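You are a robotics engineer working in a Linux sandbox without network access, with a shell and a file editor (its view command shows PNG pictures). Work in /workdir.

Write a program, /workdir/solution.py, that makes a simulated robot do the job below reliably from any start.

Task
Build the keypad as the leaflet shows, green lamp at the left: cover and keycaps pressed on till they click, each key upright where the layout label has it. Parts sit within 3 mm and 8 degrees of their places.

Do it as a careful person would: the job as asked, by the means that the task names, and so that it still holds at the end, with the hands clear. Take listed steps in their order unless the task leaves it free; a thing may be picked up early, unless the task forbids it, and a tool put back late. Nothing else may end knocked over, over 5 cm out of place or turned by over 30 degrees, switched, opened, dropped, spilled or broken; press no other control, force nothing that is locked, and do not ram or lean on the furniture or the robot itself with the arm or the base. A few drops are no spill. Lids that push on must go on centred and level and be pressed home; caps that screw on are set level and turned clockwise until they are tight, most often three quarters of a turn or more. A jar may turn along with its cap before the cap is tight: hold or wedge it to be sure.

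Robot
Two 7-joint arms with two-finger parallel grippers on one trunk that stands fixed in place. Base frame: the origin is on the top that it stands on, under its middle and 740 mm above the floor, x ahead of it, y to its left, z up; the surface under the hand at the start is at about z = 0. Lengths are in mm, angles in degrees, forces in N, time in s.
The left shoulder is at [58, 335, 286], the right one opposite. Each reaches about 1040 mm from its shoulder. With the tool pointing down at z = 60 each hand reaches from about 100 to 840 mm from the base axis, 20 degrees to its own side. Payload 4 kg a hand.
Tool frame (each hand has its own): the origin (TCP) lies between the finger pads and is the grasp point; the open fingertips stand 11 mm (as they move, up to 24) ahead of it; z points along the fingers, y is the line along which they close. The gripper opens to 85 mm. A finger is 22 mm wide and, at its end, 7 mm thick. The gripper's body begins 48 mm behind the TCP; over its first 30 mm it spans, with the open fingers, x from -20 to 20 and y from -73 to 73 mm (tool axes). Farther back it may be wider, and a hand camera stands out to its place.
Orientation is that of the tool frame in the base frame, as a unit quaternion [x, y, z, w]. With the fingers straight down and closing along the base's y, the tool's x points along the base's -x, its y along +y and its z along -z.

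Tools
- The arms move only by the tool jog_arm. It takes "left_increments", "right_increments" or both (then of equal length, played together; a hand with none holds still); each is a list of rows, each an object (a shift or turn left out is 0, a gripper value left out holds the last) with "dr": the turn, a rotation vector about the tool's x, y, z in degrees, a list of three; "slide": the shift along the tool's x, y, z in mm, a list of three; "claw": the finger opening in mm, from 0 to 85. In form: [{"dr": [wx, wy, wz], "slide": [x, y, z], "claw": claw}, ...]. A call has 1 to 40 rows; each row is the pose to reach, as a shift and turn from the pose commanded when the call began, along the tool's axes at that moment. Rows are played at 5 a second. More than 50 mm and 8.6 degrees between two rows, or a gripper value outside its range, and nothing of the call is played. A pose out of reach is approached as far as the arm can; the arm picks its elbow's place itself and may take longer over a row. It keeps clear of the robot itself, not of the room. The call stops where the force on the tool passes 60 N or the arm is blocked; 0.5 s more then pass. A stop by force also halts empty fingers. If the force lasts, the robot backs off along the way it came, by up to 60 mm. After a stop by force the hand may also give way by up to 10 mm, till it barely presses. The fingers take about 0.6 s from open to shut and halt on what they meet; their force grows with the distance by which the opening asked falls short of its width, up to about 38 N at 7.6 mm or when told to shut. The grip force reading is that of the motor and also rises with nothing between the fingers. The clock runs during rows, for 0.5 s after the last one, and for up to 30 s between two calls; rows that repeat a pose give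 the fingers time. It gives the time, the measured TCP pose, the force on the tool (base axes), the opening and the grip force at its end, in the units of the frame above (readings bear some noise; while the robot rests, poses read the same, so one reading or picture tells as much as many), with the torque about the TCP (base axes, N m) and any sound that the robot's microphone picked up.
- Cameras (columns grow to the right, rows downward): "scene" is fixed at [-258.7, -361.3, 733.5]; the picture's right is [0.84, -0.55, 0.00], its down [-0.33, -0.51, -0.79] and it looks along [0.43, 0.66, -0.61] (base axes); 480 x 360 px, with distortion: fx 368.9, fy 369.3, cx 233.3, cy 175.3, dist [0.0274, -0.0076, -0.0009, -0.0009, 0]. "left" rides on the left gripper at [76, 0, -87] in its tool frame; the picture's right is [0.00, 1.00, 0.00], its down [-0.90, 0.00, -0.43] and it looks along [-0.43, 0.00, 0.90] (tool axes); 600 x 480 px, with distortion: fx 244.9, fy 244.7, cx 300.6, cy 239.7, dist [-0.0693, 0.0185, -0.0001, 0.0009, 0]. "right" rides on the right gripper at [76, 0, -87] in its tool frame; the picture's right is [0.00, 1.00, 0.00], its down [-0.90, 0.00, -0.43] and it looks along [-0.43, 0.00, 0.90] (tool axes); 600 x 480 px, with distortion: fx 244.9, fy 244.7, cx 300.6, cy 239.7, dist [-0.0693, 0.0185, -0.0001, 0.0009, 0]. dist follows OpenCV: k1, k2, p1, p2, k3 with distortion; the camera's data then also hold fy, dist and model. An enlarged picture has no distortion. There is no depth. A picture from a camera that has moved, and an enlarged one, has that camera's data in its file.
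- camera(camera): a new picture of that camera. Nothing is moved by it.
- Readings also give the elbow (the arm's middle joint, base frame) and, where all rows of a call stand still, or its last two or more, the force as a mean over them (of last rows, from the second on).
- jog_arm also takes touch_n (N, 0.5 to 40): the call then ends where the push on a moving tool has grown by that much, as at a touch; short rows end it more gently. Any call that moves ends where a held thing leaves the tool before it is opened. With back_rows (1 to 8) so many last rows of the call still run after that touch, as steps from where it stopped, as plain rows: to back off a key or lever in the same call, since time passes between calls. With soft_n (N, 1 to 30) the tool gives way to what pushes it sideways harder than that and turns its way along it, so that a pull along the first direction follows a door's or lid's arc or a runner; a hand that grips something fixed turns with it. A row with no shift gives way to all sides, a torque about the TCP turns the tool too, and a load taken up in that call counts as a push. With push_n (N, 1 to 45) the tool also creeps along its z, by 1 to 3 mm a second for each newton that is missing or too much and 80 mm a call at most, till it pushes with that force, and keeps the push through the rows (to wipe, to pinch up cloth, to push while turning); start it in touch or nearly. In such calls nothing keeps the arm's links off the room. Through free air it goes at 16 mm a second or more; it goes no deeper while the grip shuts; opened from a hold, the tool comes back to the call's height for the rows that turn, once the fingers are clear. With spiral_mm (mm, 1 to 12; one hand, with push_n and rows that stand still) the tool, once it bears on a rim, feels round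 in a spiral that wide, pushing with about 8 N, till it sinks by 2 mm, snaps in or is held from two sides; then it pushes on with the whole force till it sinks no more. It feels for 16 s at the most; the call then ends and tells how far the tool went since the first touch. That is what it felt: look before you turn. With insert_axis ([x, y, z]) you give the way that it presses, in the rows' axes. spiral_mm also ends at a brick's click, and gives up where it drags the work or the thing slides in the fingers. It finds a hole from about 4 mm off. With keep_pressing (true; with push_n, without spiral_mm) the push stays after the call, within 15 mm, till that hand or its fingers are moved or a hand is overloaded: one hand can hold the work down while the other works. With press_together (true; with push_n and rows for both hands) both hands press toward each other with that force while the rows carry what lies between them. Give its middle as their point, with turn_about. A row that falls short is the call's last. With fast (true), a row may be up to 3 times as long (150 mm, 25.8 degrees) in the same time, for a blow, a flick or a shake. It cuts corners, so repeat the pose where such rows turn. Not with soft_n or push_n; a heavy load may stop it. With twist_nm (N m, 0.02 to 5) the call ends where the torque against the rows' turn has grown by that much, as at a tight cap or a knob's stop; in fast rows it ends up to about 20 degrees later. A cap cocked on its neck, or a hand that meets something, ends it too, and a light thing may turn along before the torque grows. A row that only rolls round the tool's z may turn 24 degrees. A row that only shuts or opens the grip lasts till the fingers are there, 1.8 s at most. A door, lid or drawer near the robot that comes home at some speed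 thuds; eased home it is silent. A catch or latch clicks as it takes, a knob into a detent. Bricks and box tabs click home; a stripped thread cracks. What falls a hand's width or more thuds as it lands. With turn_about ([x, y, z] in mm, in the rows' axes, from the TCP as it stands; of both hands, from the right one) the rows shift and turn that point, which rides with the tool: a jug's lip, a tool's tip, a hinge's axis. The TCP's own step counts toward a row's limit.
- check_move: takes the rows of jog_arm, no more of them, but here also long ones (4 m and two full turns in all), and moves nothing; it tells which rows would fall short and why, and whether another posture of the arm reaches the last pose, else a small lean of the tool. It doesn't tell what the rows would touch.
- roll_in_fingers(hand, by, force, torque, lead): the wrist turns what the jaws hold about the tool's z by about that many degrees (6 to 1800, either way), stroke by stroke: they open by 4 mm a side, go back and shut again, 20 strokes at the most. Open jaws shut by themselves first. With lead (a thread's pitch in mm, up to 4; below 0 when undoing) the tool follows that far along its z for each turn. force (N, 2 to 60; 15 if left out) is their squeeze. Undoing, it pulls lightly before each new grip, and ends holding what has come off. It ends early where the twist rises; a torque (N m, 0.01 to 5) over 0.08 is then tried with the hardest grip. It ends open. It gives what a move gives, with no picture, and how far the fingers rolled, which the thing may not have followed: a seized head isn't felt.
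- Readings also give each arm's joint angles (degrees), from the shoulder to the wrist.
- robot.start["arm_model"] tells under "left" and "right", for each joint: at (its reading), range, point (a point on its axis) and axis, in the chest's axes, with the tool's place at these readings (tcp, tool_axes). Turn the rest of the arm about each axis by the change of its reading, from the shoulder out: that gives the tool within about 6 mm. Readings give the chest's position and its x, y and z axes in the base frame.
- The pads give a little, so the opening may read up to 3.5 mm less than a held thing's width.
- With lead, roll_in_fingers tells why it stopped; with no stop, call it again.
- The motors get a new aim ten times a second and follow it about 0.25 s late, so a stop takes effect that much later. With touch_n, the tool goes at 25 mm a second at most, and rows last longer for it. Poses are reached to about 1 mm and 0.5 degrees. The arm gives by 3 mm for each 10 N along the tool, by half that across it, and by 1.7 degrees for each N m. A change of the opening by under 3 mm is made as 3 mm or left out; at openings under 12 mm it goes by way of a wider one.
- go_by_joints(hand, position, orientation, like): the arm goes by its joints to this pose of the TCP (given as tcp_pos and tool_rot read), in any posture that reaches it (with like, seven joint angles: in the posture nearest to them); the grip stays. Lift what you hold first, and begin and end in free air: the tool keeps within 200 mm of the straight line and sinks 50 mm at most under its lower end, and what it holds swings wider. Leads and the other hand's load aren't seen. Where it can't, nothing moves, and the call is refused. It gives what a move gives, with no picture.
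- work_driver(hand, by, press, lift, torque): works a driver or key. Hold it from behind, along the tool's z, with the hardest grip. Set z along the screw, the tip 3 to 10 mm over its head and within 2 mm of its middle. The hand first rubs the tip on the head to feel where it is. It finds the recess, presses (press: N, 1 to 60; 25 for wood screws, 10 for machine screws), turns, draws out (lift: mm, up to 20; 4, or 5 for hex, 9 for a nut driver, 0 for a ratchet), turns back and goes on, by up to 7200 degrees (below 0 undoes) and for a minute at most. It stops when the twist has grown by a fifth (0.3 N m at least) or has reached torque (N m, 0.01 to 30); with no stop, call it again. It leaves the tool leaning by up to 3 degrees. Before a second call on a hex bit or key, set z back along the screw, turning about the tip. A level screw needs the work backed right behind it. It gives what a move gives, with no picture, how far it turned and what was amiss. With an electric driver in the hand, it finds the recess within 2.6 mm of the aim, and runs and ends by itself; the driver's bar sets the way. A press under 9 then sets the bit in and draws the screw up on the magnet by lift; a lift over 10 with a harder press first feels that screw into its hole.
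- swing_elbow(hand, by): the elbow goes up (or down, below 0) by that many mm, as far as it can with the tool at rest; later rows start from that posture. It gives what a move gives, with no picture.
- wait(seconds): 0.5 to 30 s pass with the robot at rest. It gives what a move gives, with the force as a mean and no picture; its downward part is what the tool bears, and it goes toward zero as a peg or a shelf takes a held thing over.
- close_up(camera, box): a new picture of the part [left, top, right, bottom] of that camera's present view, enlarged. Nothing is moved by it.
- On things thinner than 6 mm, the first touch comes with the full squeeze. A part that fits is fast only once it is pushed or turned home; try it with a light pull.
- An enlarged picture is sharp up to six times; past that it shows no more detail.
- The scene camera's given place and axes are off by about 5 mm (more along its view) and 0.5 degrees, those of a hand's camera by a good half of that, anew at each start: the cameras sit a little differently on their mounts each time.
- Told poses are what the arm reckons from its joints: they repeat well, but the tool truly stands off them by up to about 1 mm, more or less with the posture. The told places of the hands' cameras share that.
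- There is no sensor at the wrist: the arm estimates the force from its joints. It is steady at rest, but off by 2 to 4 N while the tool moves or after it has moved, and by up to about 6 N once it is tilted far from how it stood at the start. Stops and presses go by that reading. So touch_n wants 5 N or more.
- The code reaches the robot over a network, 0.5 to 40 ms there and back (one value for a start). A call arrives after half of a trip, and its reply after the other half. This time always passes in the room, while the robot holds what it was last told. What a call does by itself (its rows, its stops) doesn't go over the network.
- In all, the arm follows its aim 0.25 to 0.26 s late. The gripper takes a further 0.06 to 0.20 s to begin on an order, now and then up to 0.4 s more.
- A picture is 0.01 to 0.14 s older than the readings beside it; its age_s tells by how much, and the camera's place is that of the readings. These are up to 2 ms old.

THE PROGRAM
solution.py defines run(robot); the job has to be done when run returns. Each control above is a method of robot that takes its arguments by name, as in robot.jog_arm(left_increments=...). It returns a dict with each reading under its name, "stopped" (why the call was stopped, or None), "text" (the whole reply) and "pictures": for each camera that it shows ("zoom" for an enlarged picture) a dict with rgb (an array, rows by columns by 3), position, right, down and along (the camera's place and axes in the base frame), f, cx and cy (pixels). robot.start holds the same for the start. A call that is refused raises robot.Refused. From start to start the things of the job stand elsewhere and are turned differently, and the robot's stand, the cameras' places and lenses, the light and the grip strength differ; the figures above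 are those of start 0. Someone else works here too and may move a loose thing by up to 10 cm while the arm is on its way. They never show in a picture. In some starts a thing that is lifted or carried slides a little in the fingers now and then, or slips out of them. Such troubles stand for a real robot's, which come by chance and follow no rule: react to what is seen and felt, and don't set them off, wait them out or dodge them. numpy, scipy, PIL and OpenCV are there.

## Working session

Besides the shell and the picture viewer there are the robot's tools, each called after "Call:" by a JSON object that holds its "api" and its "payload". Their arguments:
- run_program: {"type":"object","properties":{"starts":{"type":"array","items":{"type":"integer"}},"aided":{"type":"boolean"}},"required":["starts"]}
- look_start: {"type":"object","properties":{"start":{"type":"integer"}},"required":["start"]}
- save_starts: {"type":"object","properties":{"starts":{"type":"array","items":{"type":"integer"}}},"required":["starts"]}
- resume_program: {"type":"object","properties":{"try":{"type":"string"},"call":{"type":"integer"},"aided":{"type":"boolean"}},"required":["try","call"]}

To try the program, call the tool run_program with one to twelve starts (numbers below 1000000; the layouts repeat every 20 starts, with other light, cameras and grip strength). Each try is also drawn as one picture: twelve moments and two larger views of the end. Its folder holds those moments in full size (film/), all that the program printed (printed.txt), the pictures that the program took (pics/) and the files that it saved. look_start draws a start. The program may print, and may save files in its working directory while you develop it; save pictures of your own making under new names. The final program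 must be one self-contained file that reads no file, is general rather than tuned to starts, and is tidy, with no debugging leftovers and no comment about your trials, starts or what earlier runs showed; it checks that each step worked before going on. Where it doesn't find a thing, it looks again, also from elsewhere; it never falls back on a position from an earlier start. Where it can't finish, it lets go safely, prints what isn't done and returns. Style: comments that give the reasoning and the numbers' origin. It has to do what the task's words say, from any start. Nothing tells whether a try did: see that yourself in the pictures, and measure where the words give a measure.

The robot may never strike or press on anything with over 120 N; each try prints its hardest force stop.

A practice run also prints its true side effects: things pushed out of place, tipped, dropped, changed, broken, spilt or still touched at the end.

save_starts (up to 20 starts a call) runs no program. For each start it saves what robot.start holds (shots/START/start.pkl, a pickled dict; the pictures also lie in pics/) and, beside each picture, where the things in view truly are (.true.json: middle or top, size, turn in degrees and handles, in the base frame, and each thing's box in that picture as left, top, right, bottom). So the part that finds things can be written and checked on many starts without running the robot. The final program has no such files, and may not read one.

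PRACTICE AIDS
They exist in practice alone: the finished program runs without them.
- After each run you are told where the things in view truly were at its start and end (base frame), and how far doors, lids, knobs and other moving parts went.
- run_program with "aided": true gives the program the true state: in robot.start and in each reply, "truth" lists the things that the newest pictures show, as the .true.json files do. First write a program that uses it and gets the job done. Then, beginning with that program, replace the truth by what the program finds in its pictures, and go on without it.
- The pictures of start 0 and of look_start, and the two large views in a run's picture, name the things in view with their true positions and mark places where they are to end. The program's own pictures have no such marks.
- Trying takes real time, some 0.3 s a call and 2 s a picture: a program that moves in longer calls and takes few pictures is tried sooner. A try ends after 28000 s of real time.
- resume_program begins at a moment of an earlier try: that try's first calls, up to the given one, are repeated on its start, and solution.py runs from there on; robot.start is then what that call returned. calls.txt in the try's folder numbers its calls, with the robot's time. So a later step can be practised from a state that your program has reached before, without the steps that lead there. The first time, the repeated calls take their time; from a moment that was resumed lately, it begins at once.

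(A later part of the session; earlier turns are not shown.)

```bash
cd /workdir && wc -l src/*.py && cat src/10_head.py
```

```text
  153 src/10_head.py
  378 src/20_vision.py
  268 src/30_hand.py
  510 src/40_job.py
 1309 total
"""Builds the keypad in its jig, in the leaflet's order.

Back plate into the nest, circuit sheet and dome sheet onto its pins, cover
pressed on with its lamp at the left, then the far and the near row of keycaps.

All places come from the hand cameras. A camera is first calibrated on the jig,
and which key goes where is read off the jig's layout label. Each part is
measured three times: before it is gripped (it may have been moved), in the
fingers just above its place (it may have slid), and after it has been let go.

Lengths are in mm, angles in degrees, forces in N. A thing's frame lies in the
middle of its underside, with x to the right and y away from the robot when it
is the right way round. Sizes and colours were measured in pictures of the kit.
"""
import itertools
from dataclasses import dataclass

import cv2
import numpy as np
from scipy.ndimage import gaussian_filter1d, maximum_filter
from scipy.optimize import least_squares, linear_sum_assignment
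from scipy.spatial.transform import Rotation


class Setback(Exception):
    """A step did not work out; it may be tried again after a new look."""


class Stuck(Exception):
    """The job cannot go on."""


# ------------------------------------------------------------------ geometry

def frame(x=0.0, y=0.0, z=0.0, yaw=0.0, pitch=0.0, roll=0.0):
    """The 4 x 4 pose with this shift and these turns about z, y and x."""
    pose = np.eye(4)
    pose[:3, :3] = Rotation.from_euler("ZYX", [yaw, pitch, roll], degrees=True).as_matrix()
    pose[:3, 3] = x, y, z
    return pose


def numbers(pose):
    """The six arguments of frame() that give this pose."""
    return np.r_[pose[:3, 3], Rotation.from_matrix(pose[:3, :3]).as_euler("ZYX", degrees=True)]


def between(first, second):
    """The second pose as seen from the first."""
    return np.linalg.solve(first, second)


def moved(pose, points):
    return np.asarray(points, float) @ pose[:3, :3].T + pose[:3, 3]


def wrap(angle):
    return (angle + 180.0) % 360.0 - 180.0


def unit(vectors):
    return vectors / (np.linalg.norm(vectors, axis=-1, keepdims=True) + 1e-9)


def grid(xs, ys, z=0.0):
    """Points with a row for each y and a column for each x."""
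    x, y = np.meshgrid(xs, ys)
    return np.stack([x, y, np.full(x.shape, z)], axis=-1)


def rectangle(left, right, near, far, z, along=40, across=14):
    """An outline: a row for each point, with its place and the outline's direction.

    It runs anticlockwise, so the face that it bounds lies to its left. The
    corners are left out, as they are rounded.
    """
    corners = np.array([[left, near, z], [right, near, z], [right, far, z], [left, far, z]], float)
    sides = []
    for start, end, count in zip(corners, np.roll(corners, -1, 0), (along, across) * 2):
        way = unit(end - start)
        sides.append(np.c_[np.linspace(start + 2 * way, end - 2 * way, count),
                           np.tile(way, (count, 1))])
    return np.vstack(sides)


def hole(x, y, z, radius):
    """The outline of a hole: clockwise, as the face lies outside it."""
    turn = np.linspace(0, 2 * np.pi, 12, endpoint=False)
    cos, sin = np.cos(turn), np.sin(turn)
    return np.c_[x + radius * cos, y + radius * sin, z + 0 * turn, sin, -cos, 0 * turn]


# ------------------------------------------------------------------- the kit

@dataclass(frozen=True, eq=False)
class Part:
    name: str
    half: tuple        # half the length and the width of its top face
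    top: float         # height of that face over its underside
    colour: tuple      # of that face, where the label's paper shows as PAPER
    marks: tuple = ()  # points (x, y) by which its direction is told ...
    solid: bool = False  # ... which have its own colour (a tab), or not (holes, lamp)
    store: float = 0.0   # height of its underside where it is laid out
    seat: float = 0.0    # the same in the keypad

    @property
    def outline(self):
        x, y = self.half
        return rectangle(-x, x, -y, y, self.top)

    def box(self, margin=0.0):
        x, y = np.add(self.half, margin)
        return np.array(list(itertools.product((-x, x), (-y, y), (0.0, self.top))))


PAPER = (178, 178, 172)
TRAY_BLUE = (58, 92, 150)
HOLES = ((-107.7, 11.0), (107.7, 11.0))     # in both sheets, over the plate's pins
HOLE_RADIUS = 3.35

# The jig's marks lie on the blank head of its label, which is on the near side.
JIG = Part("jig", (144.0, 75.85), 12.0, (173, 152, 110), ((20, -16), (55, -16), (90, -16)))
PLATE = Part("back plate", (117.5, 27.8), 7.3, (118, 122, 126), ((124, -3), (124, 3)),
             solid=True, seat=12.0)
CIRCUIT = Part("circuit sheet", (114.3, 24.6), 0.8, (172, 181, 173), HOLES, store=28.0, seat=20.0)
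DOMES = Part("dome sheet", (114.3, 24.6), 1.5, (69, 139, 144), HOLES, store=28.0, seat=20.8)
COVER = Part("cover", (117.7, 27.8), 10.0, (54, 55, 55), ((-111, 0),), seat=20.0)
KEY = Part("keycap", (7.93, 7.93), 15.0, PAPER, store=4.0, seat=30.0)
SHEETS = (CIRCUIT, DOMES)

NEST = frame(y=31.45)                       # the nest's middle on the jig's board
LABEL = rectangle(-114.0, 114.0, -72.55, -10.55, JIG.top)
PIN_TOP = 27.0
STEM_TOP = 36.0

# The keys' places in the leaflet's order: (row, column), the far row first.
SLOTS = list(itertools.product(range(2), range(8)))
KEY_PITCH = 27.0
CELL_ROWS = (-34.2, -58.9)                  # y of the label's two rows on the jig


def stem_of(slot):
    """Where a key belongs, seen from the keypad's middle at table height."""
    row, column = SLOTS[slot]
    return frame((column - 3.5) * KEY_PITCH, (0.5 - row) * KEY_PITCH, KEY.seat)


def tip_ahead(opening):
    """How far the fingertips stand ahead of the TCP: they swing forward as they close."""
    return float(np.interp(opening, [0, 18, 30, 49, 56, 70, 85],
                           [24.2, 24.3, 23.5, 21.3, 19.8, 16.3, 10.8]))
```

```bash
cd /workdir && cat src/20_vision.py
```

```text
# -------------------------------------------------------------------- seeing

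def camera_pose(picture):
    """The camera's pose as the robot tells it (x right, y down, z along the view)."""
    pose = np.eye(4)
    axes = np.c_[picture["right"], picture["down"], picture["along"]]
    pose[:3, :3] = Rotation.from_matrix(axes).as_matrix()
    pose[:3, 3] = picture["position"]
    return pose


class Lens:
    """Maps points in a camera's frame to pixels."""

    def __init__(self, picture):
        self.focal = np.array([picture["f"], picture.get("fy", picture["f"])])
        # The given centre counts from the picture's corner, OpenCV from its first pixel.
        self.centre = np.array([picture["cx"], picture["cy"]]) - 0.5
        self.dist = picture.get("dist", np.zeros(5))
        self.size = np.array(picture["rgb"].shape[1::-1])

    def pixels(self, points):
        depth = np.maximum(points[..., 2], 1.0)
        x, y = points[..., 0] / depth, points[..., 1] / depth
        k1, k2, p1, p2, k3 = self.dist
        r2 = np.minimum(x * x + y * y, 4.0)     # far outside the picture the series fails
        gain = 1 + r2 * (k1 + r2 * (k2 + r2 * k3))
        return self.centre + self.focal * np.stack(
            [x * gain + 2 * p1 * x * y + p2 * (r2 + 2 * x * x),
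             y * gain + 2 * p2 * x * y + p1 * (r2 + 2 * y * y)], axis=-1)


class View:
    """A hand camera's picture, with its pose and what blocks its sight."""

    def __init__(self, picture, mount_error, gain, tool, opening):
        self.rgb = picture["rgb"].astype(np.float32) * np.float32(gain)
        self.lens = Lens(picture)
        self.told = camera_pose(picture)
        self.pose = self.told @ mount_error
        self.tool = tool
        # Boxes round the palm and, on each side, the finger and its linkage.
        inner, tip = opening / 2, tip_ahead(opening)
        self.blinds = [(tool, (-24, -50, -100), (22, 50, -57))]
        for side in (1, -1):
            self.blinds += [
                (tool, (-12, side * (inner - 0.5), tip - 42), (12, side * (inner + 13), tip + 1)),
                (tool, (-21, side * (inner + 1), -100), (21, side * 80, tip - 36))]

    def pixels(self, points):
        return self.lens.pixels(moved(np.linalg.inv(self.pose), points))

    def shows(self, points, border=1.0):
        uv = self.pixels(points)
        shown = ((uv >= border) & (uv <= self.lens.size - 1 - border)).all(axis=-1)
        for pose, corner, opposite in self.blinds:
            inverse = np.linalg.inv(pose)
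            eye = moved(inverse, self.pose[:3, 3])
            ray = moved(inverse, points) - eye + 1e-9
            first, second = (corner - eye) / ray, (opposite - eye) / ray
            enters = np.minimum(first, second).max(axis=-1)
            leaves = np.maximum(first, second).min(axis=-1)
            shown &= (enters > np.minimum(leaves, 1.0)) | (leaves < 0)
        return shown

    def sample(self, uv):
        uv = np.atleast_2d(uv).astype(np.float32)
        table = uv.reshape(len(uv), -1, 2)
        colours = cv2.remap(self.rgb, table, None, cv2.INTER_LINEAR, borderMode=cv2.BORDER_REPLICATE)
        return colours.reshape(uv.shape[:-1] + (3,))

    def colours(self, points):
        return self.sample(self.pixels(points))


def likeness(rgb, colour):
    """1 for this colour, falling to 0 for others.

    Shadows and gloss change the brightness by a third or so but hardly the
    ratios between the channels, so these count three times as much.
    """
    ratio = np.log((rgb + 4.0) / (np.asarray(colour) + 4.0))
    red, blue = ratio[..., 0] - ratio[..., 1], ratio[..., 2] - ratio[..., 1]
    return np.exp(-0.5 * ((red ** 2 + blue ** 2) / 0.13 ** 2 + (ratio.mean(axis=-1) / 0.4) ** 2))


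def find_edges(view, pose, outline, depth, rim, reach):
    """Looks for the real edge up to `reach` mm to either side of each point of an outline.

    Gives the points that are in sight, and for each the edge's pixel, the
    outward direction there, the pixels per mm, and whether there is an edge.
    """
    outline = outline[view.shows(moved(pose, outline[:, :3]), border=5)]
    if len(outline) < 8:
        return outline[:0], np.zeros((0, 2)), np.zeros((0, 2)), np.zeros(0), np.zeros(0, bool)
    points = moved(pose, outline[:, :3])
    uv = view.pixels(points)
    along = unit(view.pixels(moved(pose, outline[:, :3] + outline[:, 3:])) - uv)
    out = np.c_[-along[:, 1], along[:, 0]]
    scale = view.lens.focal[0] / ((points - view.pose[:3, 3]) @ view.pose[:3, 2])
    span = np.clip(reach * scale, 1.5, 40.0)[:, None]
    foot = view.pixels(moved(pose, outline[:, :3] - (0, 0, depth)))
    flank = np.maximum(((foot - uv) * out).sum(axis=1), rim * scale)[:, None, None]

    # Colours across the outline in steps of half a pixel, averaged a little along it.
    steps = np.arange(-2 * np.ceil(span.max()) - 8, 2 * np.ceil(span.max()) + 9) / 2
    line = uv[:, None] + steps[:, None] * out[:, None]
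    profile = np.mean([view.sample(line + k * along[:, None]) for k in (-1.5, 0, 1.5)], axis=0)
    slope = np.linalg.norm(gaussian_filter1d(profile, 1.5, axis=1, order=1), axis=2)

    # An edge counts if it has the face's colour 2.5 px inside and another one outside.
    face = np.median(view.sample(uv - (span + 3) * out), axis=0)
    size = np.linalg.norm(face) + 30
    inside, outside = np.roll(profile, 5, axis=1), np.roll(profile, -5, axis=1)
    like_face = np.exp(-(np.linalg.norm(inside - face, axis=2) / (0.27 * size)) ** 2)
    # The foot of the part's flank (`depth` high) is an edge too, and so is a `rim`
    # of what lies under it; but these have a change of shade just further in.
    shade = np.linalg.norm(view.sample(line - (flank + 2.5) * out[:, None])
                           - view.sample(line - 2.5 * out[:, None]), axis=2)
    like_face *= np.exp(-(shade / (0.12 * size)) ** 2)
    usable = ((slope >= np.roll(slope, 1, axis=1)) & (slope > np.roll(slope, -1, axis=1))
              & (np.abs(steps) <= span) & (like_face > 0.2)
              & (np.linalg.norm(inside - outside, axis=2) > 0.07 * size))
    merit = usable * np.sqrt(slope) * like_face * np.exp(-0.5 * (steps / span) ** 2)
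    rows, best = np.arange(len(uv)), np.clip(merit.argmax(axis=1), 1, len(steps) - 2)
    before, peak, after = (slope[rows, best + k] for k in (-1, 0, 1))
    vertex = np.clip(0.5 * (before - after) / np.minimum(before - 2 * peak + after, -1e-6), -1, 1)
    edges = uv + (steps[best] + vertex / 2)[:, None] * out
    return outline, edges, out, scale, usable[rows, best]


def fit(views, outlines, placing, spread, reach):
    """Finds the numbers x for which placing(x, view) lays the outlines on the pictures' edges.

    `outlines` holds each outline with its depth and rim for find_edges().
    `spread` tells how far from 0 each number is expected, `reach` how far off
    the edges may be at first. The reach shrinks from round to round, and points
    that miss by much count less and less. Gives x, the points in sight, and
    which of them lie on an edge in the end.
    """
    spread = np.asarray(spread, float)
    x = np.zeros(len(spread))
    reaches = [r for r in reach * 0.6 ** np.arange(8) if r > 1.0] + [0.9, 0.7]
    for reach in reaches:
        found = [(view, *find_edges(view, placing(x, view), *outline, reach))
                 for view in views for outline in outlines]

        def misses(x):
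            return np.concatenate([
                ((view.pixels(moved(placing(x, view), points[:, :3])) - edges) * out).sum(axis=1)
                / scale for view, points, edges, out, scale, _ in found])

        is_edge = np.concatenate([entry[-1] for entry in found])
        miss = misses(x)
        slopes = np.stack([(misses(x + 1e-3 * step) - miss) / 1e-3
                           for step in np.diag(spread)], axis=1)
        for softness in (reach / 2, reach / 3, reach / 4):
            # Neighbouring points err alike, so each is trusted to 1 mm only, not to 0.1.
            weight = is_edge / (1 + (miss / softness) ** 2)
            step = np.linalg.solve(slopes.T * weight @ slopes + np.eye(len(x)),
                                   -(slopes.T * weight) @ miss - x / np.maximum(spread, 1e-9))
            x, miss = x + step * spread, miss + slopes @ step
    scales = np.concatenate([entry[4] for entry in found])
    on_edge = is_edge & (np.abs(miss) < np.maximum(0.5, 0.8 / scales))
    return x, np.vstack([entry[1] for entry in found]), on_edge


def face_colour(view, part, pose):
    """The colour that a part shows just inside its outline."""
    points = moved(pose, part.outline[:, :3] * (0.96, 0.88, 1))
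    return np.median(view.colours(points[view.shows(points)]), axis=0)


def measure(view, part, guess, spread, reach, width=1.0):
    """A part's pose near a guess, or None if the picture does not bear it out.

    `spread` is the guess's error in frame()'s six numbers. A `width` under 1
    is for a sheet that is squeezed to about that share of its width.
    """
    def placing(x, _):
        return guess @ frame(*x[:6]) @ np.diag([1, width + x[6], 1, 1])

    outline, rim = part.outline, 0.0
    if part in SHEETS:      # the plate stands out from them by 3.2 mm
        outline = np.vstack([outline] + [hole(x, y, part.top, HOLE_RADIUS) for x, y in HOLES])
        rim = 3.2 * width
    x, points, on_edge = fit([view], [(outline, part.top, rim)], placing,
                             [*spread, 0.1 * (width < 1)], reach)
    # Both sides and an end have to be in sight, and every side in sight has to be
    # there. What is seen flatter than 1 in 3 is too crowded to tell.
    sight = unit(view.pose[:3, 3] - moved(placing(x, view), points[:, :3]))
    telling = (sight[:, 2] > 0.33) & (abs(points[:, :2]) > np.subtract(part.half, 0.01)).any(axis=1)
    sides = [on_edge[telling & (points[:, 3 + axis] * sign > 0.99)]
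             for axis in (0, 1) for sign in (1, -1)]
    counts = [len(side) for side in sides]
    if (min(counts[:2]) < 10 or max(counts[2:]) < 8
            or any(len(side) >= 8 and side.mean() < 0.25 for side in sides)
            or on_edge[telling].mean() < 0.5):
        return None
    if likeness(face_colour(view, part, placing(x, view)), part.colour) < 0.15:
        return None
    return guess @ frame(*x[:6])


def mark_contrast(view, part, pose):
    """Above 0 if the part's marks are where this pose has them, below 0 if at the other end."""
    marks = np.array([grid(x + np.linspace(-1.5, 1.5, 3), y + np.linspace(-1.5, 1.5, 3), part.top)
                      for x, y in part.marks]).reshape(-1, 3)
    colour = face_colour(view, part, pose)
    like = []
    for turned in (pose, pose @ frame(yaw=180)):
        points = moved(turned, marks)
        points = points[view.shows(points)]
        like.append(likeness(view.colours(points), colour).mean() if len(points) else np.nan)
    return np.nan_to_num(like[0] - like[1]) * (1 if part.solid else -1)


def confirm(view, part, guess):
    """A part's pose near a rough guess that may be the wrong way round, or None."""
    pose = measure(view, part, guess, (10, 10, 6, 5, 2, 2), 8)
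    contrast = 0 if pose is None else mark_contrast(view, part, pose)
    if abs(contrast) < 0.25:
        return None
    return pose if contrast > 0 else pose @ frame(yaw=180)


def search(view, part, level, middle, radius):
    """Poses in which the picture shows a part lying at about this height, the likeliest first.

    The picture is redrawn as seen from above, and a box of the part's size is
    slid and turned over it: it has to be full of the part's colour, with little
    of that colour round it.
    """
    step = 3.0
    ticks = np.arange(-radius - 150, radius + 151, step)
    points = grid(middle[0] + ticks, middle[1] + ticks, level + part.top)
    rgb = view.colours(points)
    like = likeness(rgb, part.colour) + (likeness(rgb, PAPER) if part is JIG else 0)
    like = (like * view.shows(points)).astype(np.float32)
    inner = 2 * np.round(np.divide(part.half, step) - 0.5).astype(int) + 1
    outer = inner + 8
    best, best_yaw = np.zeros_like(like), np.zeros_like(like)
    for yaw in range(0, 180, 3):
        turn = cv2.getRotationMatrix2D(((len(ticks) - 1) / 2,) * 2, yaw, 1.0)
        upright = cv2.warpAffine(like, turn, like.shape)
        within, around = (cv2.boxFilter(upright, -1, tuple(size), normalize=False)
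                          for size in (inner, outer))
        score = within / inner.prod() - (around - within) / (outer.prod() - inner.prod())
        score = cv2.warpAffine(score, turn, like.shape, flags=cv2.WARP_INVERSE_MAP + cv2.INTER_LINEAR)
        best_yaw[score > best] = yaw
        best = np.maximum(best, score)
    peaks = ((best == maximum_filter(best, 15)) & (best > 0.15)
             & (np.hypot(*np.meshgrid(ticks, ticks)) <= radius))
    for index in sorted(zip(*np.nonzero(peaks)), key=lambda index: -best[index])[:4]:
        pose = confirm(view, part, frame(*points[index][:2], level, best_yaw[index]))
        if pose is not None:
            yield pose


JIG_OUTLINES = [(JIG.outline, JIG.top, 0.0), (LABEL, 0.0, 0.0)]


def calibrate(views, sightings):
    """The error of a camera's told mount and the jig's pose, from views of it from several sides.

    The mount's error turns with the hand while the jig stays, which tells the
    two apart. The spreads are those that the robot's description gives. The
    jig's pose as each view alone has it gives the first guess.
    """
    x, y, _, yaw, _, _ = numbers(sightings[0])
    jig = frame(x, y, 0, yaw)
    spread = np.array([4, 4, 8, 0.5, 0.5, 0.5, 10, 10, 0.7, 3])

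    def placing(x, view):
        return view.pose @ between(view.told @ frame(*x[:6]), jig @ frame(*x[6:]))

    def misses(x):
        corners = JIG.box()[1::2]
        return np.concatenate([x / spread] + [
            (view.pixels(moved(placing(x, view), corners)) - view.pixels(moved(pose, corners))).ravel()
            for view, pose in zip(views, sightings)])

    rough = least_squares(misses, 0 * spread).x
    x, _, on_edge = fit(views, JIG_OUTLINES, lambda x, view: placing(rough + x, view), spread, 2)
    if on_edge.mean() < 0.6:
        raise Setback("the pictures of the jig do not agree")
    return frame(*(rough + x)[:6]), jig @ frame(*(rough + x)[6:])


def sight_jig(view, jig):
    """The jig's pose as this view has it, which differs a little with the arm's posture."""
    x, _, _ = fit([view], JIG_OUTLINES, lambda x, _: jig @ frame(*x), (0.7, 0.7, 0.4, 0.15), 1.6)
    return jig @ frame(*x)


class Legends:
    """The keys' legends as the label shows them, to find and tell the keys by.

    A key bears its cell's glyph at 0.68 of the size, 0.9 mm above its middle,
    with a bar under it. The bar tells 6 from 9, and a key from other print.
    """
    STEP = 0.4
    TICKS = np.arange(-18, 19) * STEP
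    TURNS = np.arange(0, 360, 6)

    def __init__(self, view, jig):
        spots = grid(self.TICKS, self.TICKS)
        self.disc = np.linalg.norm(spots, axis=-1) <= 7.25   # on the top at any turn
        x, y, _ = spots[self.disc].T
        self.shading = np.linalg.qr(np.c_[x ** 0, x, y].astype(np.float32))[0]
        self.colours, self.patterns = [], []
        turned = np.array([moved(frame(yaw=-turn), spots[self.disc]) for turn in self.TURNS])
        x, y = turned[..., 0], turned[..., 1]
        bar = np.clip((3.15 - abs(x)) / 0.6 + 0.5, 0, 1) * np.clip((0.45 - abs(y + 5.23)) / 0.6 + 0.5, 0, 1)
        for row, column in SLOTS:
            cell = jig @ frame((column - 3.5) * KEY_PITCH, CELL_ROWS[row], JIG.top)
            on_label = np.clip((turned - (-0.1, 0.9, 0)) / 0.68, -9.5, 9.5)
            if not view.shows(moved(cell, on_label[0])).all():
                raise Setback("the label is partly hidden")
            rgb = view.colours(moved(cell, on_label))
            self.colours.append(np.median(rgb[0], axis=0))
            grey = rgb.mean(axis=-1) - self.colours[-1].mean()
            ink = max(np.percentile(grey, [2, 98]), key=abs)
            self.patterns.append(grey + ink * bar)
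        self.patterns = self.normal(np.array(self.patterns)).astype(np.float32)
        self.bar = bar

    def normal(self, samples):
        """The samples without their mean and the gentle shading that gloss lays over them."""
        return unit(samples - samples @ self.shading @ self.shading.T)

    @staticmethod
    def tint(colour):
        """The colour's hue, near 0 for white; gloss adds only white, so it stays."""
        hue = colour - colour.mean()
        return hue / (np.linalg.norm(hue) + 25)

    def match(self, view, plane, radius, swing=180):
        """Reads a key that stands within `radius` and `swing` degrees of this pose, in its plane.

        Gives how well it agrees with each slot's legend (up to 1), and its pose if it is that key.
        """
        count, side = int(radius / self.STEP), len(self.TICKS)
        ticks = np.arange(-count - side // 2, count + side // 2 + 1) * self.STEP
        rgb = view.colours(moved(plane, grid(ticks, ticks, KEY.top)))
        windows = np.lib.stride_tricks.sliding_window_view(rgb.mean(axis=-1), self.disc.shape)
        windows = self.normal(windows[..., self.disc])
        barred = 2.0 * (abs(wrap(self.TURNS)) > swing)[:, None, None]
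        scores, poses = [], []
        for slot, table in enumerate(np.tensordot(self.patterns, windows, axes=(2, 2))):
            turn, v, u = index = np.unravel_index((table - barred).argmax(), table.shape)
            fine = np.array(index, float)
            for axis in range(3):       # the top of a parabola through the neighbours
                line = table[index[:axis] + (slice(None),) + index[axis + 1:]]
                before, peak, after = line.take(index[axis] + np.arange(-1, 2), mode="wrap")
                fine[axis] += np.clip(0.5 * (before - after) / min(before - 2 * peak + after, -1e-6), -1, 1)
            colour = np.median(rgb[v:v + side, u:u + side][self.disc], axis=0)
            hue = np.linalg.norm(self.tint(colour) - self.tint(self.colours[slot]))
            bar = (windows[v, u] @ self.bar[turn]) / (self.patterns[slot, turn] @ self.bar[turn])
            scores.append(table[index] - 0.25 * hue - 0.25 * (bar < 0.25))
            poses.append(plane @ frame((fine[2] - count) * self.STEP, (fine[1] - count) * self.STEP,
                                       0, fine[0] * self.TURNS[1]))
        return np.array(scores), poses

    def scan(self, view, level, middle, radius):
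        """match() for every spot of fine print that is round about at a key top's height."""
        ticks = np.arange(-radius, radius, 0.7)
        points = grid(middle[0] + ticks, middle[1] + ticks, level + KEY.top)
        grey = np.log(view.colours(points).mean(axis=-1) + 20)
        strokes = np.abs(cv2.GaussianBlur(grey, (0, 0), 0.7) - cv2.GaussianBlur(grey, (0, 0), 2.0))
        busy = cv2.GaussianBlur(strokes, (0, 0), 6.0)
        spots = (busy == maximum_filter(busy, 17)) & (busy > 0.012)
        spots, busy = points[spots], busy[spots]
        shown = view.shows(spots, border=10)
        return [self.match(view, frame(x, y, level), 6.0)
                for x, y, _ in spots[shown][np.argsort(-busy[shown])[:70]]]
```

```bash
cd /workdir && cat src/30_hand.py
```

```text
# -------------------------------------------------------------------- moving
#
# An "aim" is x, y, z of the TCP, the hand's yaw and its pitch. At yaw 0 the
# camera is on the robot's side of the hand; a pitch below 0 leans the wrist
# toward the camera's side. The yaw is not wrapped, as the wrist has its stops.

UPPER_ARM, FOREARM, WRIST_TO_TCP = 421.0, 314.5, 309.5      # from the arm model
POSTS = np.array([[60, 330, 55], [60, -330, 55], [10, 0, 60]])  # x, y, radius: columns, mast
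# Balls (x, y, z, radius in the tool's frame) round fingers, knuckles, camera and wrist.
HAND_BALLS = np.array([[0, 25, 0, 20], [0, -25, 0, 20], [0, 42, -62, 30], [0, -42, -62, 30],
                       [76, 0, -100, 32], [0, 0, -160, 50], [0, 0, -300, 65]], float)
CAMERA_MOUNT = frame(76, 0, -87, pitch=-25.5) @ frame(yaw=90)   # from the robot's description
LEAFLET_TOP = 275.0
FREE_HEIGHT = 90.0      # TCP height at which open fingers clear the keypad by 15 mm


def tool_axes(yaw, pitch):
    """The tool's rotation matrices for arrays of yaw and pitch."""
    cy, sy, cp, sp = (f(np.radians(angle)) for angle in (yaw, pitch) for f in (np.cos, np.sin))
    return np.stack([np.stack([-cp * cy, -sy, -sp * cy], axis=-1),
                     np.stack([-cp * sy, cy, -sp * sy], axis=-1),
                     np.stack([sp, 0 * sp, -cp], axis=-1)], axis=-2)


def tool_at(aim):
    tool = frame(*aim[:3])
    tool[:3, :3] = tool_axes(aim[3], aim[4])
    return tool


def aim_for(tool, near_yaw):
    """The aim for a tool pose; of the yaws that mean the same, the one nearest to near_yaw."""
    yaw = np.degrees(np.arctan2(-tool[0, 1], tool[1, 1]))
    return np.r_[tool[:3, 3], near_yaw + wrap(yaw - near_yaw),
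                 np.degrees(np.arctan2(tool[2, 0], -tool[2, 2]))]


def raised(aim, by):
    return aim + (0, 0, by, 0, 0)


class Link:
    """The robot with its newest readings and all that it has heard."""

    def __init__(self, robot):
        self.robot, self.readings, self.sounds = robot, robot.start, []

    def call(self, control, **arguments):
        try:
            reply = getattr(self.robot, control)(**arguments)
        except self.robot.Refused as refusal:
            raise Setback(f"{control} was refused: {refusal}") from None
        if "left_tcp_pos" in reply:
            self.readings = reply
        self.sounds += str(reply.get("heard") or "").replace(",", " ").split()
        return reply


class Hand:
    def __init__(self, link, side):
        self.link, self.side = link, side
        self.sign = 1 if side == "left" else -1
        self.shoulder = np.array([60.0, 330.0 * self.sign, 286.0])
        self.lens = Lens(link.call("camera", camera=side)["pictures"][side])
        self.mount_error, self.gain = np.eye(4), np.ones(3)
        self.jig = None         # as this arm finds it: each stands up to 1 mm off its readings
        self.leaflet = 380.0    # x from which on tall things may stand
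        self.load = np.zeros((0, 4))    # balls round what it holds
        self.random = np.random.default_rng(0)

    def reading(self, name):
        return self.link.readings[f"{self.side}_{name}"]

    @property
    def tool(self):
        tool = frame(*self.reading("tcp_pos"))
        tool[:3, :3] = Rotation.from_quat(self.reading("tool_rot")).as_matrix()
        return tool

    @property
    def aim(self):
        # The last joint is at 0 when the camera points away from the shoulder.
        x, y, _ = self.reading("tcp_pos") - self.shoulder
        heading = np.degrees(np.arctan2(y, x))
        return aim_for(self.tool, heading - 180 - self.sign * self.reading("joint angles")[6])

    # --- planning

    def aim_for(self, tool, thing=np.eye(4)):
        """The aim for a tool pose, with the yaw that is within the wrist's stops.

        An aim has no roll; leaving that out does not move `thing`, a pose in the tool's frame.
        """
        x, y, _ = tool[:3, 3] - WRIST_TO_TCP * tool[:3, 2] - self.shoulder
        aim = aim_for(tool, np.degrees(np.arctan2(y, x)) - 180)
        aim[:3] += (tool @ thing - tool_at(aim) @ thing)[:3, 3]
        return aim

    def margins(self, aims, load=None):
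        """For each aim, the room (about in mm) that is left to each of the arm's limits."""
        axes = tool_axes(aims[..., 3], aims[..., 4])
        across, fingers = axes[..., 1], axes[..., 2]
        wrist = aims[..., :3] - WRIST_TO_TCP * fingers - self.shoulder
        span, flat = np.linalg.norm(wrist, axis=-1), np.linalg.norm(wrist[..., :2], axis=-1)

        # The wrist's joints with the elbow up: the bend stops at 117, the twist at 175 degrees.
        heading = np.arctan2(wrist[..., 1], wrist[..., 0])
        slope = np.arctan2(wrist[..., 2], flat) - np.arccos(np.clip(
            (span ** 2 + FOREARM ** 2 - UPPER_ARM ** 2) / (2 * span * FOREARM), -1, 1))
        forearm = np.stack([np.cos(slope) * np.cos(heading), np.cos(slope) * np.sin(heading),
                            np.sin(slope)], axis=-1)
        bend = np.degrees(np.arccos(np.clip((forearm * fingers).sum(axis=-1), -1, 1)))
        hinge = np.cross(forearm, fingers)
        twist = np.degrees(np.arctan2((np.cross(across, hinge) * fingers).sum(axis=-1),
                                      (hinge * across).sum(axis=-1)))
        upright = aims[..., 3] - np.degrees(heading)
        twist = np.maximum(abs(upright + 180), abs(upright + wrap(twist - upright) + 180))

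        # The arm must pass the mast, and hand and load the posts and the leaflet,
        # which leans back by 1 in 2.
        mast = POSTS[2, :2] - self.shoulder[:2]
        share = np.clip(wrist[..., :2] @ mast / flat ** 2, 0, 1)[..., None]
        to_mast = np.linalg.norm(share * wrist[..., :2] - mast, axis=-1)
        balls = np.vstack([HAND_BALLS, self.load if load is None else load])
        x, y, z = np.moveaxis(aims[..., :3, None] + axes @ balls[:, :3].T, -2, 0)
        to_posts = [(np.hypot(x - px, y - py) - radius - balls[:, 3]).min(axis=-1)
                    for px, py, radius in POSTS]
        to_leaflet = np.maximum(0.89 * (self.leaflet + 0.5 * z - x), z - LEAFLET_TOP) - balls[:, 3]
        # The wrist reaches 235 to 730 mm from the shoulder.
        return np.stack([span - 255, 712 - span, 3 * (110 - bend), 2 * (160 - twist), to_mast - 90,
                         *to_posts, to_leaflet.min(axis=-1)], axis=-1)

    def effort(self, start, aims):
        """About the number of rows that it takes to get there."""
        way = aims - start
        return np.hypot(np.linalg.norm(way[..., :3], axis=-1) / 45,
                        np.linalg.norm(way[..., 3:], axis=-1) / 8)

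    def route(self, start, goal, load=None):
        """The straight way if it is free, else the shortest of many ways with a bend or two.

        A loaded hand keeps its pitch, so that the load stays level. Where an end
        is already close to a limit, the way may come just as close to it.
        """
        load = self.load if load is None else load
        floor = np.minimum(self.margins(np.array([start, goal]), load).min(axis=0) - 2, 0)
        scatter = np.array([130, 130, 0, 50, 0 if len(load) else 12])
        for bends, tries in ((0, 1), (1, 300), (2, 1200)):
            ways = np.tile(np.linspace(start, goal, bends + 2), (tries, 1, 1))
            ways[:, 1:-1] += (self.random.normal(size=(tries, bends, 5)) * scatter
                              * self.random.uniform(0.1, 1.3, size=(tries, 1, 1)))
            samples = np.linspace(ways[:, :-1], ways[:, 1:], 18)
            free = ((self.margins(samples, load) >= floor).all(axis=(0, 2, 3))
                    & (abs(ways[..., 4]) < 40).all(axis=1))
            if free.any():
                return min(ways[free], key=lambda way: self.effort(way[:-1], way[1:]).sum())
        return None

    def vantage(self, points, distance, unlike=()):
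        """An aim from which the camera sees all these points past the fingers, or None.

        It looks as straight down as it can, from another side than the aims in `unlike`.
        """
        yaw, pitch, far = (a.ravel() for a in np.meshgrid(
            np.arange(-480.0, 120, 15), [10.0, -3, 22, -16], distance * np.array([1, 1.2, 1.5])))
        axes = tool_axes(yaw, pitch)
        # The part of the picture that is free of the fingers is 16 degrees above its middle.
        sight = axes @ (-np.sin(np.radians(9.5)), 0, np.cos(np.radians(9.5)))
        eye = points.mean(axis=0) - far[:, None] * sight
        aims = np.c_[eye - axes @ CAMERA_MOUNT[:3, 3], yaw, pitch]
        x, y, z = np.moveaxis((points - eye[:, None]) @ axes @ CAMERA_MOUNT[:3, :3], -1, 0)
        seen = ((abs(x) < 1.1 * z) & (y > -0.92 * z) & (y < 0.12 * z)).all(axis=1)
        room = self.margins(aims).min(axis=-1)
        cost = (self.effort(self.aim, aims) + 0.8 * abs(pitch - 10) + 60 * far / distance
                + 0.3 * np.clip(40 - room, 0, None))
        for other in unlike:
            cost += 90 * np.exp(-(wrap(yaw - other[3]) / 70) ** 2 - ((pitch - other[4]) / 40) ** 2)
        cost[~seen | (room < 0) | (aims[:, 2] < FREE_HEIGHT)] = np.inf
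        return aims[cost.argmin()] if np.isfinite(cost.min()) else None

    # --- acting

    def jog(self, rows, **guard):
        """Plays the rows; False if they ended at the touch that was asked for."""
        reply = self.link.call("jog_arm", **{f"{self.side}_increments": rows}, **guard)
        if reply["stopped"] and not (guard and "changed by" in reply["stopped"]):
            raise Setback(reply["stopped"])
        return not reply["stopped"]

    def go(self, *aims, claw=None, step=45.0, **guard):
        """Goes through these aims in straight lines and comes to rest; False at a touch.

        Rows count from the pose last commanded. Taking the measured pose for
        that makes every call correct what the last one missed.
        """
        way, last = [], self.aim
        for aim in aims:
            count = max(np.linalg.norm((aim - last)[:3]) / step, np.linalg.norm((aim - last)[3:]) / 8)
            way += list(np.linspace(last, aim, int(count) + 2)[1:])
            last = aim
        way.append(last)
        for first in range(0, len(way), 40):
            rows, tool = [], self.tool
            if first and abs(self.aim - way[first - 1]).max() > 3:
                raise Setback(f"the {self.side} arm fell short of its way")
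            for aim in way[first:first + 40]:
                shift = between(tool, tool_at(aim))
                turn = Rotation.from_matrix(shift[:3, :3]).as_rotvec(degrees=True)
                rows.append({"slide": shift[:3, 3].tolist(), "dr": turn.tolist(),
                             **({} if claw is None else {"claw": claw})})
            if not self.jog(rows, **guard):
                return False
        if abs(self.aim - last).max() > 6:
            raise Setback(f"the {self.side} arm fell short of its aim")
        return True

    def settle(self, aim):
        """Goes to a nearby aim, and corrects for the joints' friction, which leaves up to 1 mm."""
        for _ in range(4):
            self.go(aim, step=15)
            if (abs(self.aim - aim) <= (0.35, 0.35, 0.6, 0.15, 0.3)).all():
                return

    def lift(self, by, step=15.0, **guard):
        """Straight up or down from the pose commanded; False if it ended at a touch."""
        count = min(int(abs(by) / step) + 1, 39)
        heights = [*np.linspace(0, by, count + 1)[1:], by]
        return self.jog([{"slide": (self.tool[2, :3] * z).tolist()} for z in heights], **guard)

    def feel_down(self, depth, step=0.7):
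        """Down by this much, or till it touches; True if it did.

        The arm follows 0.25 s late, so at 0.7 mm a row it pushes 3 N further than it felt.
        """
        return not self.lift(-depth, step, touch_n=6)

    def claw(self, opening):
        self.jog([{"claw": opening}] * 2)

    def travel(self, goal, height=FREE_HEIGHT, claw=None):
        """Up to this height if below it, over to the goal, and down to it."""
        start, end = self.aim, goal.copy()
        start[2], end[2] = max(start[2], height), max(end[2], height)
        way = self.route(start, end)
        if way is None:
            raise Setback(f"there is no free way for the {self.side} arm")
        self.go(*way, goal, claw=claw)

    def park(self):
        """Beside its shoulder, above all on the table and out of the other arm's way."""
        self.travel(np.array([180.0, 660.0 * self.sign, 330.0, -180.0, 0.0]), 330, claw=85)

    def picture(self, points=None):
        """A picture, enlarged round these points if there are any."""
        tool, opening = self.tool, self.reading("width")
        if points is None:
            picture = self.link.call("camera", camera=self.side)["pictures"][self.side]
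        else:
            uv = self.lens.pixels(moved(np.linalg.inv(tool @ CAMERA_MOUNT @ self.mount_error), points))
            uv = np.clip(uv, 0, self.lens.size)
            # Up to six times, with 12 px to spare and in the picture's own shape.
            size = self.lens.size * np.clip(((np.ptp(uv, axis=0) + 24) / self.lens.size).max(), 1 / 6, 1)
            corner = np.clip((uv.min(axis=0) + uv.max(axis=0) - size) / 2, 0, self.lens.size - size)
            box = [int(edge) for edge in (*corner, *(corner + size))]
            picture = self.link.call("close_up", camera=self.side, box=box)["pictures"]["zoom"]
        return View(picture, self.mount_error, self.gain, tool, opening)
```

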